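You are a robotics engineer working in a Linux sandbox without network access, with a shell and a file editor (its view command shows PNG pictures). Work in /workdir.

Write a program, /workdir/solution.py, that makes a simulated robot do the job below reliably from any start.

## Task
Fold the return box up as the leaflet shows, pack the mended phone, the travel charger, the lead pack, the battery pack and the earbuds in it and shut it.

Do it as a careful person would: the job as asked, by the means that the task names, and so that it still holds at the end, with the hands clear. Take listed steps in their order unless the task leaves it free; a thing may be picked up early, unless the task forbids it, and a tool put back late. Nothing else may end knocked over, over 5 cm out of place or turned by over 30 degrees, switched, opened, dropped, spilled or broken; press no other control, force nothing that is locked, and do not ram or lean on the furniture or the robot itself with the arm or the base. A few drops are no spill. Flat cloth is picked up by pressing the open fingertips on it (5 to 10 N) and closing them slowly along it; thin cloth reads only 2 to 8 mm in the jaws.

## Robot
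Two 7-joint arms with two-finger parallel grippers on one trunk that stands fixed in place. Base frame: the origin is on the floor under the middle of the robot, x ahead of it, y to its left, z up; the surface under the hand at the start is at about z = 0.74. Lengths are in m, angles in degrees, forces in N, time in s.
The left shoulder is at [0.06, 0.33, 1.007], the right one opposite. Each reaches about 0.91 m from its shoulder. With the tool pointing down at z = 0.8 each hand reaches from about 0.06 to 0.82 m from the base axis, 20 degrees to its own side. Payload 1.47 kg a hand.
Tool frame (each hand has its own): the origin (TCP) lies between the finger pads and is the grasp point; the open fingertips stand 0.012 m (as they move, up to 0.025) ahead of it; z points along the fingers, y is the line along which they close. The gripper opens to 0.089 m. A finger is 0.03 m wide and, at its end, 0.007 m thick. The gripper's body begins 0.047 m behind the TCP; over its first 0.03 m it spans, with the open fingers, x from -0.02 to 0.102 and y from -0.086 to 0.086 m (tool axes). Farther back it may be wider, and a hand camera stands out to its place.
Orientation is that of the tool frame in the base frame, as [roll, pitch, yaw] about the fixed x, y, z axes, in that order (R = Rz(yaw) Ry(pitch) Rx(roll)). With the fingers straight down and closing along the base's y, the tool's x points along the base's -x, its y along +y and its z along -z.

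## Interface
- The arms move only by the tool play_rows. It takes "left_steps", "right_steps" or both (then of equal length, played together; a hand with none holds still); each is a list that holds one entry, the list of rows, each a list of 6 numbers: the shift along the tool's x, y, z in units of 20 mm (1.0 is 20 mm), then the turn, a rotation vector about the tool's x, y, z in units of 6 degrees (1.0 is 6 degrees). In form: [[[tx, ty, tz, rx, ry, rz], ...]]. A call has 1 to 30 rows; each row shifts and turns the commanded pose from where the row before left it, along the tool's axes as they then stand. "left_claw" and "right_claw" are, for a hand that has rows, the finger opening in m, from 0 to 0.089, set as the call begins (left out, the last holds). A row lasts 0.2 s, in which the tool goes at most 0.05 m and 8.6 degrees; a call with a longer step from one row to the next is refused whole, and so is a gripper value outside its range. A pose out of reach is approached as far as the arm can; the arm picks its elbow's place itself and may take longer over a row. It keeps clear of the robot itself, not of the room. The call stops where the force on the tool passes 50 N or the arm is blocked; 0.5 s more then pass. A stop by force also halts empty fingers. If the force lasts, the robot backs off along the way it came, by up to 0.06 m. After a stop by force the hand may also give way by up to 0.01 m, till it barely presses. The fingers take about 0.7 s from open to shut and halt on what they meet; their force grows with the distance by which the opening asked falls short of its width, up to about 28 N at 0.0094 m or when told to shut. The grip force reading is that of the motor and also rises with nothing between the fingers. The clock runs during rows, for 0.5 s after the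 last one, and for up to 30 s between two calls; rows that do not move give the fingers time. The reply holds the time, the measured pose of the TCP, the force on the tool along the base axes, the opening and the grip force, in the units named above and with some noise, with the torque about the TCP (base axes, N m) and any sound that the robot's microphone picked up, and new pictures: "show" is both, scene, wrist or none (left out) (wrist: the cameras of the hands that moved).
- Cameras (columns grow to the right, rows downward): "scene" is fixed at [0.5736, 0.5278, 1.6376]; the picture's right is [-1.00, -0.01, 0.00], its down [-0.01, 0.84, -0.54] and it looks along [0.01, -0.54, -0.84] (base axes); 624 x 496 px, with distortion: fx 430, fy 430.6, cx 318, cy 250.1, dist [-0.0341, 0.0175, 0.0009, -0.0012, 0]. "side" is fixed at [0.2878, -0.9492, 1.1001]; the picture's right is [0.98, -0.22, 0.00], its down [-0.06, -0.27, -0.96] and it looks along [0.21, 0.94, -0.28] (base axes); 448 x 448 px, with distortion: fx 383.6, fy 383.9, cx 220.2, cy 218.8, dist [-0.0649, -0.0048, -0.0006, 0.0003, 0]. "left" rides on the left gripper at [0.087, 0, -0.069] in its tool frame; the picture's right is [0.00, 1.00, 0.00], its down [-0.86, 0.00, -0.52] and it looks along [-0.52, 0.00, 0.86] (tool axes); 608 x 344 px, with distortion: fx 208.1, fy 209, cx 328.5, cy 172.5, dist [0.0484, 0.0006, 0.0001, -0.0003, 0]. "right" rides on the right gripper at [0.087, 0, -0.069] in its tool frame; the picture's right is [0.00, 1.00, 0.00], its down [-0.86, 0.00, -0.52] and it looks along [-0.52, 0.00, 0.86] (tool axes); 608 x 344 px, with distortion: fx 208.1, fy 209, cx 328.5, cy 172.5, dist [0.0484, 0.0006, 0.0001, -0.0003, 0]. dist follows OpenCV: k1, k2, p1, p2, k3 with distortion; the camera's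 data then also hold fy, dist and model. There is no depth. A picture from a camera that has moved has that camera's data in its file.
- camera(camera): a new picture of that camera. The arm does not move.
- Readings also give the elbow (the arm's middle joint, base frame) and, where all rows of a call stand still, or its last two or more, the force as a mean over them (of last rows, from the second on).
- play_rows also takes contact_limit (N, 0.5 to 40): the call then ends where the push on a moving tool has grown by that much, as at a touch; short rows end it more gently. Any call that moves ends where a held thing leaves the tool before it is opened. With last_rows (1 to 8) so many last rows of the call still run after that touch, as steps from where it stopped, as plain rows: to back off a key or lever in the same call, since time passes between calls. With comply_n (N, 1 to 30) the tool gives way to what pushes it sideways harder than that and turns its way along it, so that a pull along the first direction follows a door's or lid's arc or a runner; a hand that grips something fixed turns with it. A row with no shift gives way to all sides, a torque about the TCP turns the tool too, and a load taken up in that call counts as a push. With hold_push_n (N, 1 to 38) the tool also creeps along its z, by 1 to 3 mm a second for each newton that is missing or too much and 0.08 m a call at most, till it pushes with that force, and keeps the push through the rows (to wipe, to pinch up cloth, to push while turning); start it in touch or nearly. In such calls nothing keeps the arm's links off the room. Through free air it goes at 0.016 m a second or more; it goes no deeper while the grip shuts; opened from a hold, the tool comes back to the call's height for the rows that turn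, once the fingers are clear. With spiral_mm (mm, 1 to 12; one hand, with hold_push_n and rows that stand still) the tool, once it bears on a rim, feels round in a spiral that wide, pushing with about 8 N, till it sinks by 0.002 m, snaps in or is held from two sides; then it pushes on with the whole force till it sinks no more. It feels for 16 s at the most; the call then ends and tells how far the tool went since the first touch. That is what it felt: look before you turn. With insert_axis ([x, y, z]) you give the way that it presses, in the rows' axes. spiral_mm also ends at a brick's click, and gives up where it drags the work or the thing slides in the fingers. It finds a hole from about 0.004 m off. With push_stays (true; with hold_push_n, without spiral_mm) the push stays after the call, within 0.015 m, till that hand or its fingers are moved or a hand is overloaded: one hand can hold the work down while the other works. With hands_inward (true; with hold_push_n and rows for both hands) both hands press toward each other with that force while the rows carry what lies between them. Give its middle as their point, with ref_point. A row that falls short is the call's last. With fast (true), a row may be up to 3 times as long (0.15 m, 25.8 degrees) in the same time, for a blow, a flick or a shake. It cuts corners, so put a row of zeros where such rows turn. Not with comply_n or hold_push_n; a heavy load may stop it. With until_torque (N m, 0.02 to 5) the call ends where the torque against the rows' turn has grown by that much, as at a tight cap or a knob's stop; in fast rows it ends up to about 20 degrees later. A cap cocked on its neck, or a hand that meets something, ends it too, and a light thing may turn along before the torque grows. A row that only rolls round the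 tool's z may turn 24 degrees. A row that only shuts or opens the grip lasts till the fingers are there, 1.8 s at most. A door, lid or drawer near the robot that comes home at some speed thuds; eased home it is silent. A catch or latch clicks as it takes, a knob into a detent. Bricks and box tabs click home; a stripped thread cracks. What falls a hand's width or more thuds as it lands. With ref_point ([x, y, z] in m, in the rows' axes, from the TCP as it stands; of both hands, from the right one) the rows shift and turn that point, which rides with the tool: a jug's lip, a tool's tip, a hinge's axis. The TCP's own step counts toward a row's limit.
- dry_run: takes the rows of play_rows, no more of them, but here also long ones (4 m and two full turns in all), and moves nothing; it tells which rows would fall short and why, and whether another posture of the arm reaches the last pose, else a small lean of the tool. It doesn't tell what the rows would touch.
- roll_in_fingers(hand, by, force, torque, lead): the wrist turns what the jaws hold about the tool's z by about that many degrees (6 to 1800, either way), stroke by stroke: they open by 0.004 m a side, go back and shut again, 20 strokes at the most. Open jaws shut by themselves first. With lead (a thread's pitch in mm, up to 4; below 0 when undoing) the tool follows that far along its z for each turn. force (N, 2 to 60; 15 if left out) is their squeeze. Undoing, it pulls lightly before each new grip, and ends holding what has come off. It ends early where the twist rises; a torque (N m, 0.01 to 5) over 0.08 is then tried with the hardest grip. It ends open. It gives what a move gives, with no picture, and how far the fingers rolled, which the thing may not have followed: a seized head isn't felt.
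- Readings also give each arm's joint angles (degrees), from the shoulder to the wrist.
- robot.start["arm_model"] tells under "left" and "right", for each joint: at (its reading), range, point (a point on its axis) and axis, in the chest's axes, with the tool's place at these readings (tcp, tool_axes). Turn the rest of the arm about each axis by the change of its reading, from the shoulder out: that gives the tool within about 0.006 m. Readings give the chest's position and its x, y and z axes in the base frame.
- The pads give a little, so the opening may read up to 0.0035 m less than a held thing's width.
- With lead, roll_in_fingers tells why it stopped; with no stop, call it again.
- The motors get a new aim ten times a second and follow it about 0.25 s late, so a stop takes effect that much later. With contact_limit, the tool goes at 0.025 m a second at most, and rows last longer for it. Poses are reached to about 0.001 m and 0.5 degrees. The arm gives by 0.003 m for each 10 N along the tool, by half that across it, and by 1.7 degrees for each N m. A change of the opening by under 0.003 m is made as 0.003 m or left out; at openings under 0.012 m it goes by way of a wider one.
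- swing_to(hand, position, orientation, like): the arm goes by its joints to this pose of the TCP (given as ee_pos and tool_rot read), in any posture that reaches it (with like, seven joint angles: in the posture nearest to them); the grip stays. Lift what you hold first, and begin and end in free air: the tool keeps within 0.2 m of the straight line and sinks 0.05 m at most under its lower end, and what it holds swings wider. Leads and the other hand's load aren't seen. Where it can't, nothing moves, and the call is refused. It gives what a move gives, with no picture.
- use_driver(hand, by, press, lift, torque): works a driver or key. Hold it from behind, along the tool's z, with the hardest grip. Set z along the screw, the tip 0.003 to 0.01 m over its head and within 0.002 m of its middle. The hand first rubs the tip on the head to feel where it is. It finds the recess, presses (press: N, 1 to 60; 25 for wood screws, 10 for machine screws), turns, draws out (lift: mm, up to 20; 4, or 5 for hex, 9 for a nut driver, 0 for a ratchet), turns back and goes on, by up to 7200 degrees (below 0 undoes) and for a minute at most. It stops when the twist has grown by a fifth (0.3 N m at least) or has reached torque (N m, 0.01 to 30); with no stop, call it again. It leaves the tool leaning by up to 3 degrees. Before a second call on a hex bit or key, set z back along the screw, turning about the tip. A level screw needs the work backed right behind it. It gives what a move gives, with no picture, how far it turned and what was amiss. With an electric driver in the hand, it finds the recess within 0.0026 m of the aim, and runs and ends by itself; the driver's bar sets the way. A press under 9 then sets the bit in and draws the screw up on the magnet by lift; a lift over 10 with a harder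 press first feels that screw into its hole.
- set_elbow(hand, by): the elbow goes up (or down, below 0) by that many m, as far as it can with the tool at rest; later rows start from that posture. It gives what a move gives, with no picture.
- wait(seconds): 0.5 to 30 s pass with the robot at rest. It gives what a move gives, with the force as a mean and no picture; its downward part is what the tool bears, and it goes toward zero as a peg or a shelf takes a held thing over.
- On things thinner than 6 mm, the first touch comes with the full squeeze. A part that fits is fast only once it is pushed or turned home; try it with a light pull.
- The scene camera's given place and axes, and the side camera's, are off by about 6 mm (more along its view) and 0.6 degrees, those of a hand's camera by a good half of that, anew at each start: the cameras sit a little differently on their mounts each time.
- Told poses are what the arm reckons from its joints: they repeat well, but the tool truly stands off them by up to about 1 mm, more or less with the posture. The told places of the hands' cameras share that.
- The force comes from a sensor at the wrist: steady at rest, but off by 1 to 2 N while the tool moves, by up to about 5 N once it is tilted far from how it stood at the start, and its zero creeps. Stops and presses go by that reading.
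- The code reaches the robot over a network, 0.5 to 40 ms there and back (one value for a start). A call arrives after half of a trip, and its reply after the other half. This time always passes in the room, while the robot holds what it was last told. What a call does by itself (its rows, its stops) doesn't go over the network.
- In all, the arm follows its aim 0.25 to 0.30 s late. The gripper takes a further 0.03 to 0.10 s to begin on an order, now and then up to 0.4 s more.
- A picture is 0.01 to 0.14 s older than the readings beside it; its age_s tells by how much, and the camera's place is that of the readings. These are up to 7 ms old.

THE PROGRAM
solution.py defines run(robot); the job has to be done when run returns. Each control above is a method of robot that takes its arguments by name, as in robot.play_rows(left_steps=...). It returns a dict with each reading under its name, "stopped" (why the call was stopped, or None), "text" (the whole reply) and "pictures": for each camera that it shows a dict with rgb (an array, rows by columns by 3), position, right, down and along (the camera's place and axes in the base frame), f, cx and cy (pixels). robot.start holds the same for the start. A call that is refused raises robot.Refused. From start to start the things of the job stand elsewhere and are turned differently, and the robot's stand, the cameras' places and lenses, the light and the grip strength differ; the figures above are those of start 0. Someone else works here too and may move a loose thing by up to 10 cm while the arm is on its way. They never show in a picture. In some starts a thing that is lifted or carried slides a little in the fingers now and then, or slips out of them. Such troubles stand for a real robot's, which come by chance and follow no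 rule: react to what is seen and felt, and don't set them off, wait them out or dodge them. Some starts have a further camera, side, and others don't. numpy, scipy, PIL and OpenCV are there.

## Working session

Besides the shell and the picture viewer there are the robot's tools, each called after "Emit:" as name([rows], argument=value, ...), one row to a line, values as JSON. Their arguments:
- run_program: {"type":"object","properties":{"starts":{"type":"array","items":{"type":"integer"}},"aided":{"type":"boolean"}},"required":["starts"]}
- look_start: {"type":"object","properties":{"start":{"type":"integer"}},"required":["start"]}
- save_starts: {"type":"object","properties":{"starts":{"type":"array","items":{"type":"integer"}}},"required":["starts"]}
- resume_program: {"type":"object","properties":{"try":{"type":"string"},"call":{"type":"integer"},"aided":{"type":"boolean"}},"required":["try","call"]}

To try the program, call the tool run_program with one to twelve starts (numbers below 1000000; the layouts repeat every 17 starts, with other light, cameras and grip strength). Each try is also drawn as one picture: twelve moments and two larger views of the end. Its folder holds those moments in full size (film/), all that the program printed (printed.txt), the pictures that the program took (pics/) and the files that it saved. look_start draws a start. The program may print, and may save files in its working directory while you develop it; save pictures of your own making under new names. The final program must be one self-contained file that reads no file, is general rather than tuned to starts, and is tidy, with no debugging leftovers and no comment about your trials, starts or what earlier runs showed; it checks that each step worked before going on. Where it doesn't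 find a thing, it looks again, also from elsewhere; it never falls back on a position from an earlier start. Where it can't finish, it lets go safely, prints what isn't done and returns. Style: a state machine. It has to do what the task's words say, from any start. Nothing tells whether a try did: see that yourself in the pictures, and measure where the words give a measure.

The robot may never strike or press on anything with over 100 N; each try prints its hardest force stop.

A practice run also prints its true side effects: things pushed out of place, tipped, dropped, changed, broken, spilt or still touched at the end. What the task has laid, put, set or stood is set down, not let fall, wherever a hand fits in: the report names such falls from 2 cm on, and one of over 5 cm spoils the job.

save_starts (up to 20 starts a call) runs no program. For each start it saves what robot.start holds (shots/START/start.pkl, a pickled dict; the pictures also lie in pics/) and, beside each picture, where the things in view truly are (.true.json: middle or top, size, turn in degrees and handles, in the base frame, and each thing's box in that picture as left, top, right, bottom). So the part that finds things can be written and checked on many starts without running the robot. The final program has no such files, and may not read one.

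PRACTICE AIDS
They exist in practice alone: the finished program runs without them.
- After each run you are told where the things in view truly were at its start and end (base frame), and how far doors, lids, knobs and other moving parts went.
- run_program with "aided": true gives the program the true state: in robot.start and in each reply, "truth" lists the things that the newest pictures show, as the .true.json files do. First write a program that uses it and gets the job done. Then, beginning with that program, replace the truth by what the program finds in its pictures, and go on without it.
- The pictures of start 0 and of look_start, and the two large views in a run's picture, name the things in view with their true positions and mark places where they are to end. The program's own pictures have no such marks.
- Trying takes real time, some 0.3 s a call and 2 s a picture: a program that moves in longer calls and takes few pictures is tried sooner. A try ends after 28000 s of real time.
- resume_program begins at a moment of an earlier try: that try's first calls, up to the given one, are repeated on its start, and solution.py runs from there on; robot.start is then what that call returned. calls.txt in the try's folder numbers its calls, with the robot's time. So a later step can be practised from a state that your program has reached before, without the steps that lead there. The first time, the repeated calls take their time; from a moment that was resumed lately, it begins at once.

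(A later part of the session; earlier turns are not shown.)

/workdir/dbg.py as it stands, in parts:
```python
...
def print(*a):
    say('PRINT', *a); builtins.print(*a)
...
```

View /tmp/ends.png

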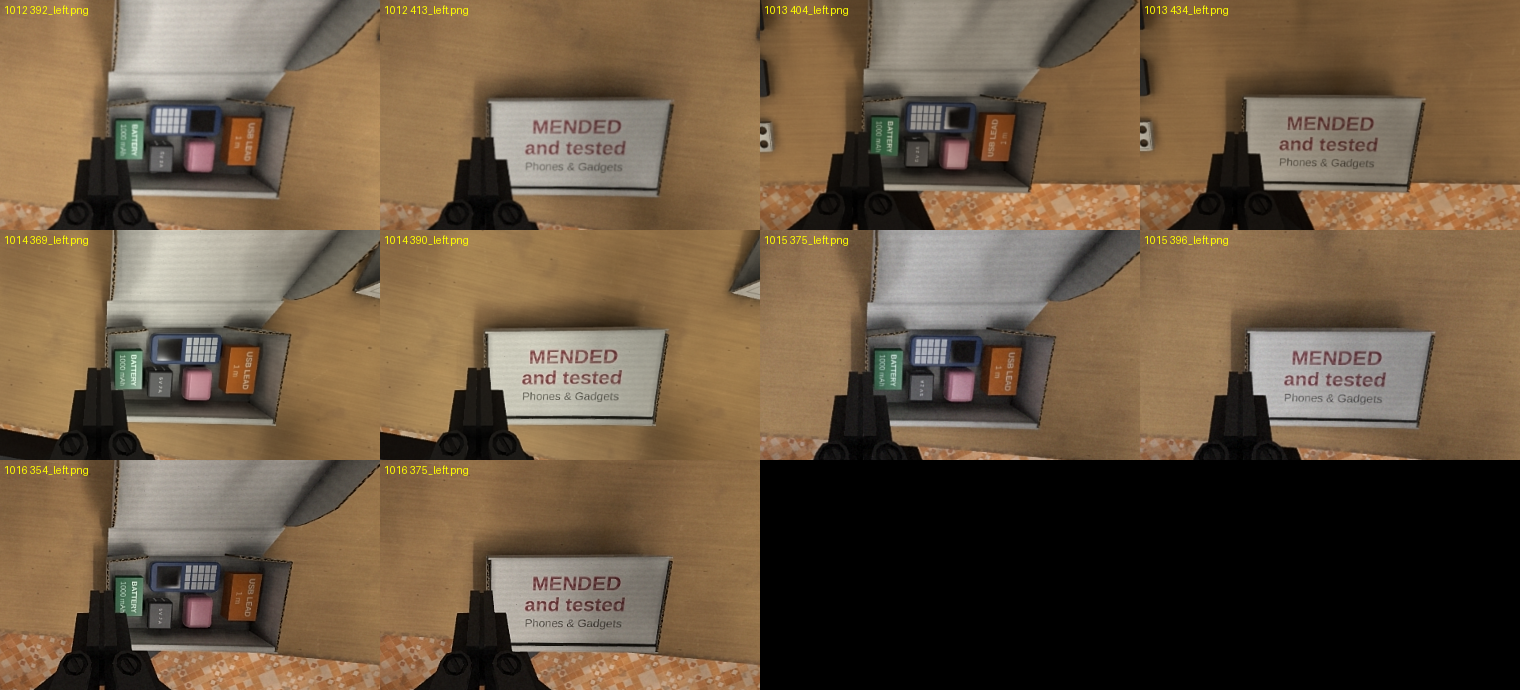

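View /tmp/miss.png

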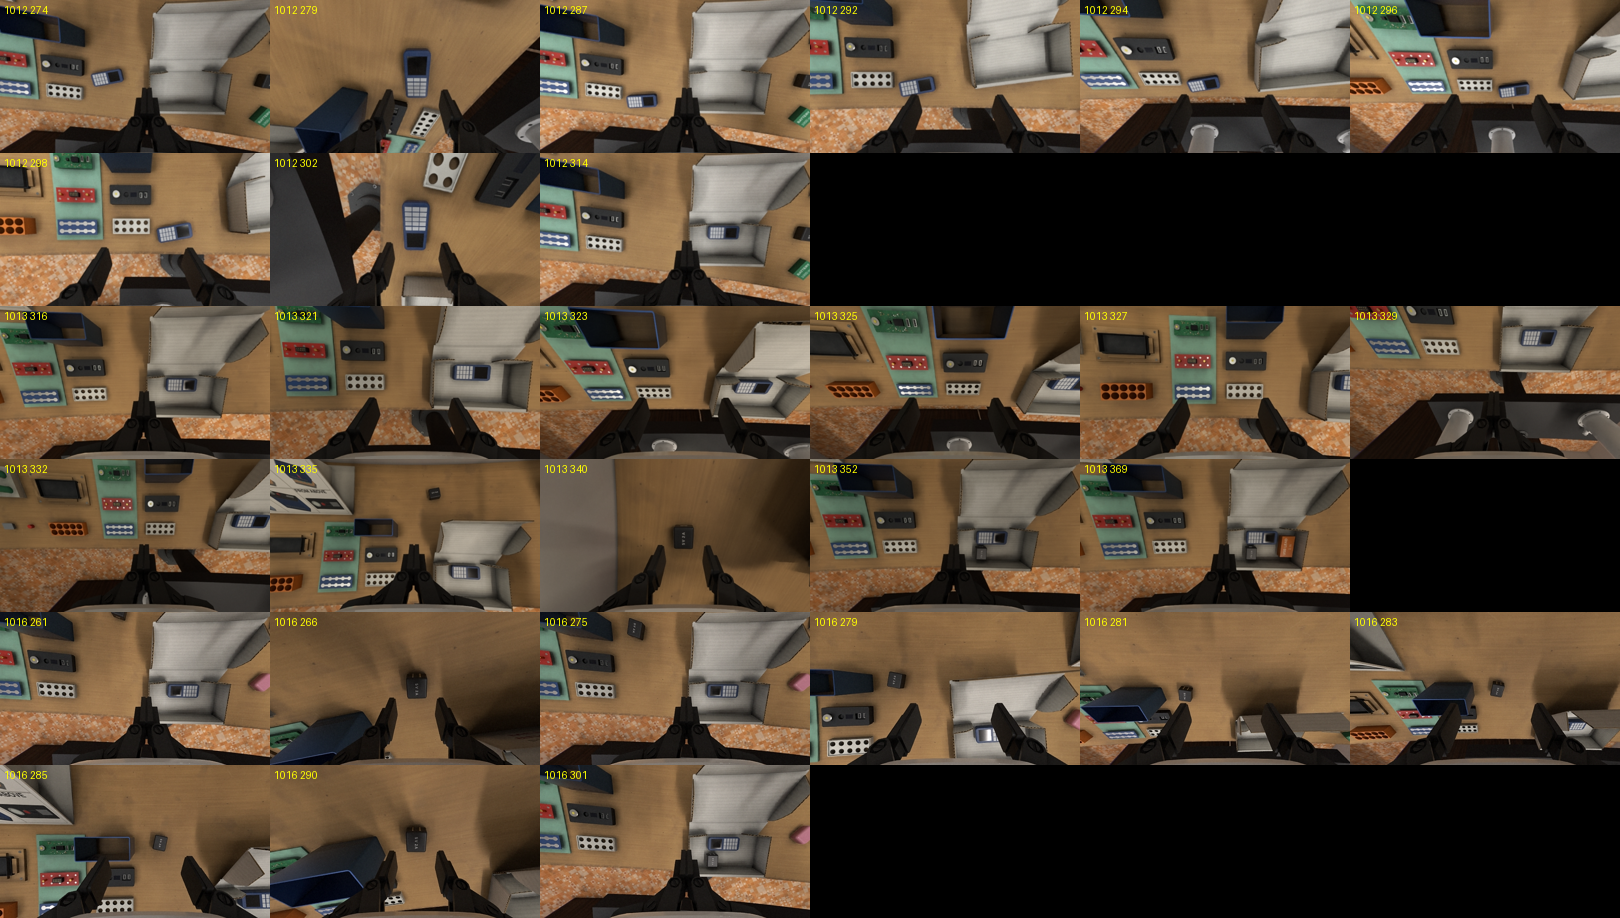

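```bash
cd /workdir && python3 - <<'E'
import glob
from PIL import Image, ImageDraw
def key(f): return int(f.split('/')[-1].split('_')[0])
fs=[f for f in sorted(glob.glob('runs/090_start1013/pics/*.png'),key=key) if 286<=key(f)<=317]
print([f.split('/')[-1] for f in fs])
fs=fs[-9:]
out=Image.new('RGB',(3*506,3*286))
for j,f in enumerate(fs):
    im=Image.open(f).convert('RGB').resize((506,286))
    ImageDraw.Draw(im).text((4,4),f.split('/')[-1],fill=(255,255,0))
    out.paste(im,((j%3)*506,(j//3)*286))
out.save('/tmp/miss.png')
E
sed -n 1459,1483p solution.py; sed -n 1866,1894p solution.py; sed -n 858,896p solution.py
```

```text
['286_left.png', '287_right.png', '291_right.png', '303_left.png', '304_right.png', '308_left.png', '310_left.png', '316_left.png', '317_right.png']
    def may_lie_at(self, spot):
        """Whether a spot is on the open bench."""
        return self.bench.is_free(spot) and not within(PANELS['floor'].outline, carry(inverse(self.box), [spot]))[0]

    def notice(self, views):
        for name in THINGS:
            pose = None if name in self.packed else find_thing(views, name, self.may_lie_at, self.things)
            if pose is not None:
                self.things[name] = pose

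    def search(self, names):
        """Looks from further places for as long as one of the named things is missing."""
        for x, y, lean in ((380, 150, 0), (420, 380, -15), (520, 200, -36), (480, 380, -36)):
            if not set(names) <= set(self.things):
                poses = {hand: fingertip((x, y * SIGN[hand], 230), attitude(0, lean)) for hand in HANDS}
                self.notice(self.views_from(poses))

    def track(self, ignoring=()):
        """Follows the box through the small shifts that working on it brings about."""
        box = refit_box([self.view(hand) for hand in HANDS], self.box, self.folds,
                        [name for name in PANELS if name not in ignoring])
        if box is None:
            raise Trouble('the box is not where it was')
        self.box = box

    def hover(self, transfer, source, height):
        hand, tool = transfer.hand, drawn_back(source @ transfer.grip.pose)
        self.lift(TRAVEL_HEIGHT)
        self.arms.go(OTHER[hand], ASIDE[OTHER[hand]])
        self.arms.go(hand, raised(tool, TRAVEL_HEIGHT), raised(tool, height),
                     jaws=transfer.grip.opening, pause=2, free=True)

    def approach(self, name, plan_for):
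        """Brings the open jaws over a thing, following it if it turns out to lie elsewhere. Returns the plan."""
        self.doubts[name] = self.things[name][:3, 3]
        for _ in range(4):
            transfer, known = plan_for(name), self.things[name]
            hand = transfer.hand
            self.hover(transfer, known, HOVER_HEIGHT)
            seen = find_thing([self.view(hand)], name, self.may_lie_at, self.things)
            if seen is None:
                self.arms.go(hand, self.arms.above(hand, 120), pause=2, free=True)
                seen = find_thing([self.view(hand)], name, self.may_lie_at, self.things)
            if seen is None:
                del self.things[name]
                raise Trouble(f'the {name} is not where it was')
            self.things[name] = min(seen, seen @ planar(0, 0, 180), key=lambda pose: length(pose - known))
            away, turned = mismatch(known, seen)
            if away < 8 and turned < 10:
                tool = drawn_back(self.things[name] @ transfer.grip.pose)
                self.arms.go(hand, raised(tool, 45), raised(tool, 0))
                return transfer
        raise Trouble(f'the {name} does not lie still')



def sightings(view, name, may_lie_at, hints):
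    """Whatever in a picture has the colour and shape of a thing that lies flat on the bench."""
    coloured = stain(view, name)
    plain = (abs(view.red + 0.1) < 0.27) & (view.blue < 0.55) & (view.colour[..., 1] > 0.25) & (coloured == 0)
    for spot in (*coloured_spots(view, name), *(spot for spot in hints if view.sees(spot[None])[0])):
        if not may_lie_at(spot):
            continue
        sighting = fit_thing(view, name, best_match(view, name, spot * (1, 1, 0)))
        if sighting.support < 0.6 or sighting.share < 0.55:
            continue
        inside = fill(np.zeros_like(coloured), view.project(carry(sighting.pose, HULLS[name])))
        ring = (cv2.dilate(inside, disc(6)) - cv2.dilate(inside, disc(3))) & view.clear
        rim = (cv2.dilate(inside, disc(3)) - cv2.erode(inside, disc(1))) & view.clear
        is_screen = name == 'travel charger' and stain(view, 'mended phone')[rim > 0].mean() > 0.15
        if coloured[inside & view.clear > 0].mean() > 0.1 and plain[ring > 0].mean() > 0.6 and not is_screen:
            yield sighting


def find_thing(views, name, may_lie_at, known):
    """A thing's pose: the nearest sighting among those that agree best, or None.

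    `known` tells where things last lay. The phone's dark screen is easily taken for the charger.
    """
    hints = [known[name][:3, 3]] if name in known else []
    found = [(sighting, length(sighting.pose[:3, 3] - view.camera[:3, 3]))
             for view in views for sighting in sightings(view, name, may_lie_at, hints)]
    if name == 'travel charger' and 'mended phone' in known:
        phone = thing_block('mended phone', known['mended phone'])
        found = [entry for entry in found if gap(entry[0].pose[:3, 3], *phone) > 8]

    def merit(entry):
        votes = sum((other.support - 0.6) * other.share for other, _ in found
                    if mismatch(other.pose, entry[0].pose)[0] < 20)
        return votes + entry[0].support * entry[0].share - entry[1] / 1000

    return max(found, key=merit)[0].pose if found else None
```

View /tmp/miss.png

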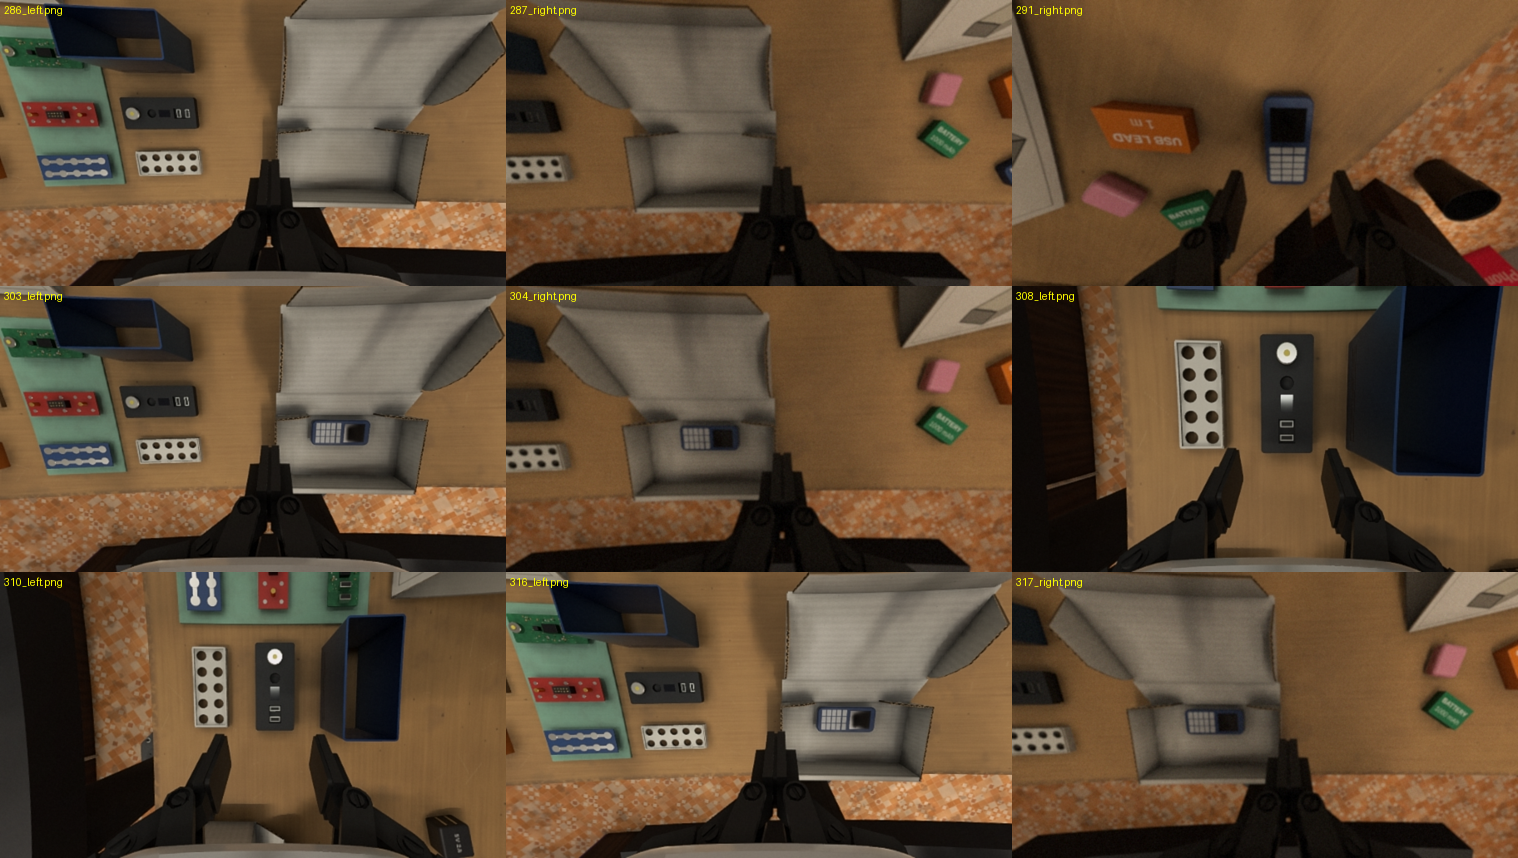

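```bash
cd /workdir && md5sum solution.py runs/088_start1000/solution.py runs/090_start1016/solution.py && grep -n "^import\|^from" solution.py && grep -n "print(" solution.py
```

```text
80b6f139de7d60fe86f1bd9956f901f2  solution.py
80b6f139de7d60fe86f1bd9956f901f2  runs/088_start1000/solution.py
80b6f139de7d60fe86f1bd9956f901f2  runs/090_start1016/solution.py
7:import enum
8:import itertools
9:from collections import Counter, namedtuple
11:import cv2
12:import numpy as np
13:from scipy.optimize import least_squares
14:from scipy.spatial import cKDTree
15:from scipy.spatial.transform import Rotation
1411:                print(f'{state.name} ({self.step.name}): {trouble}')
1429:                print('Not done:', ', '.join(step.name for step in self.steps))
1433:            print(f'The hands did not reach their rest: {trouble}')
```

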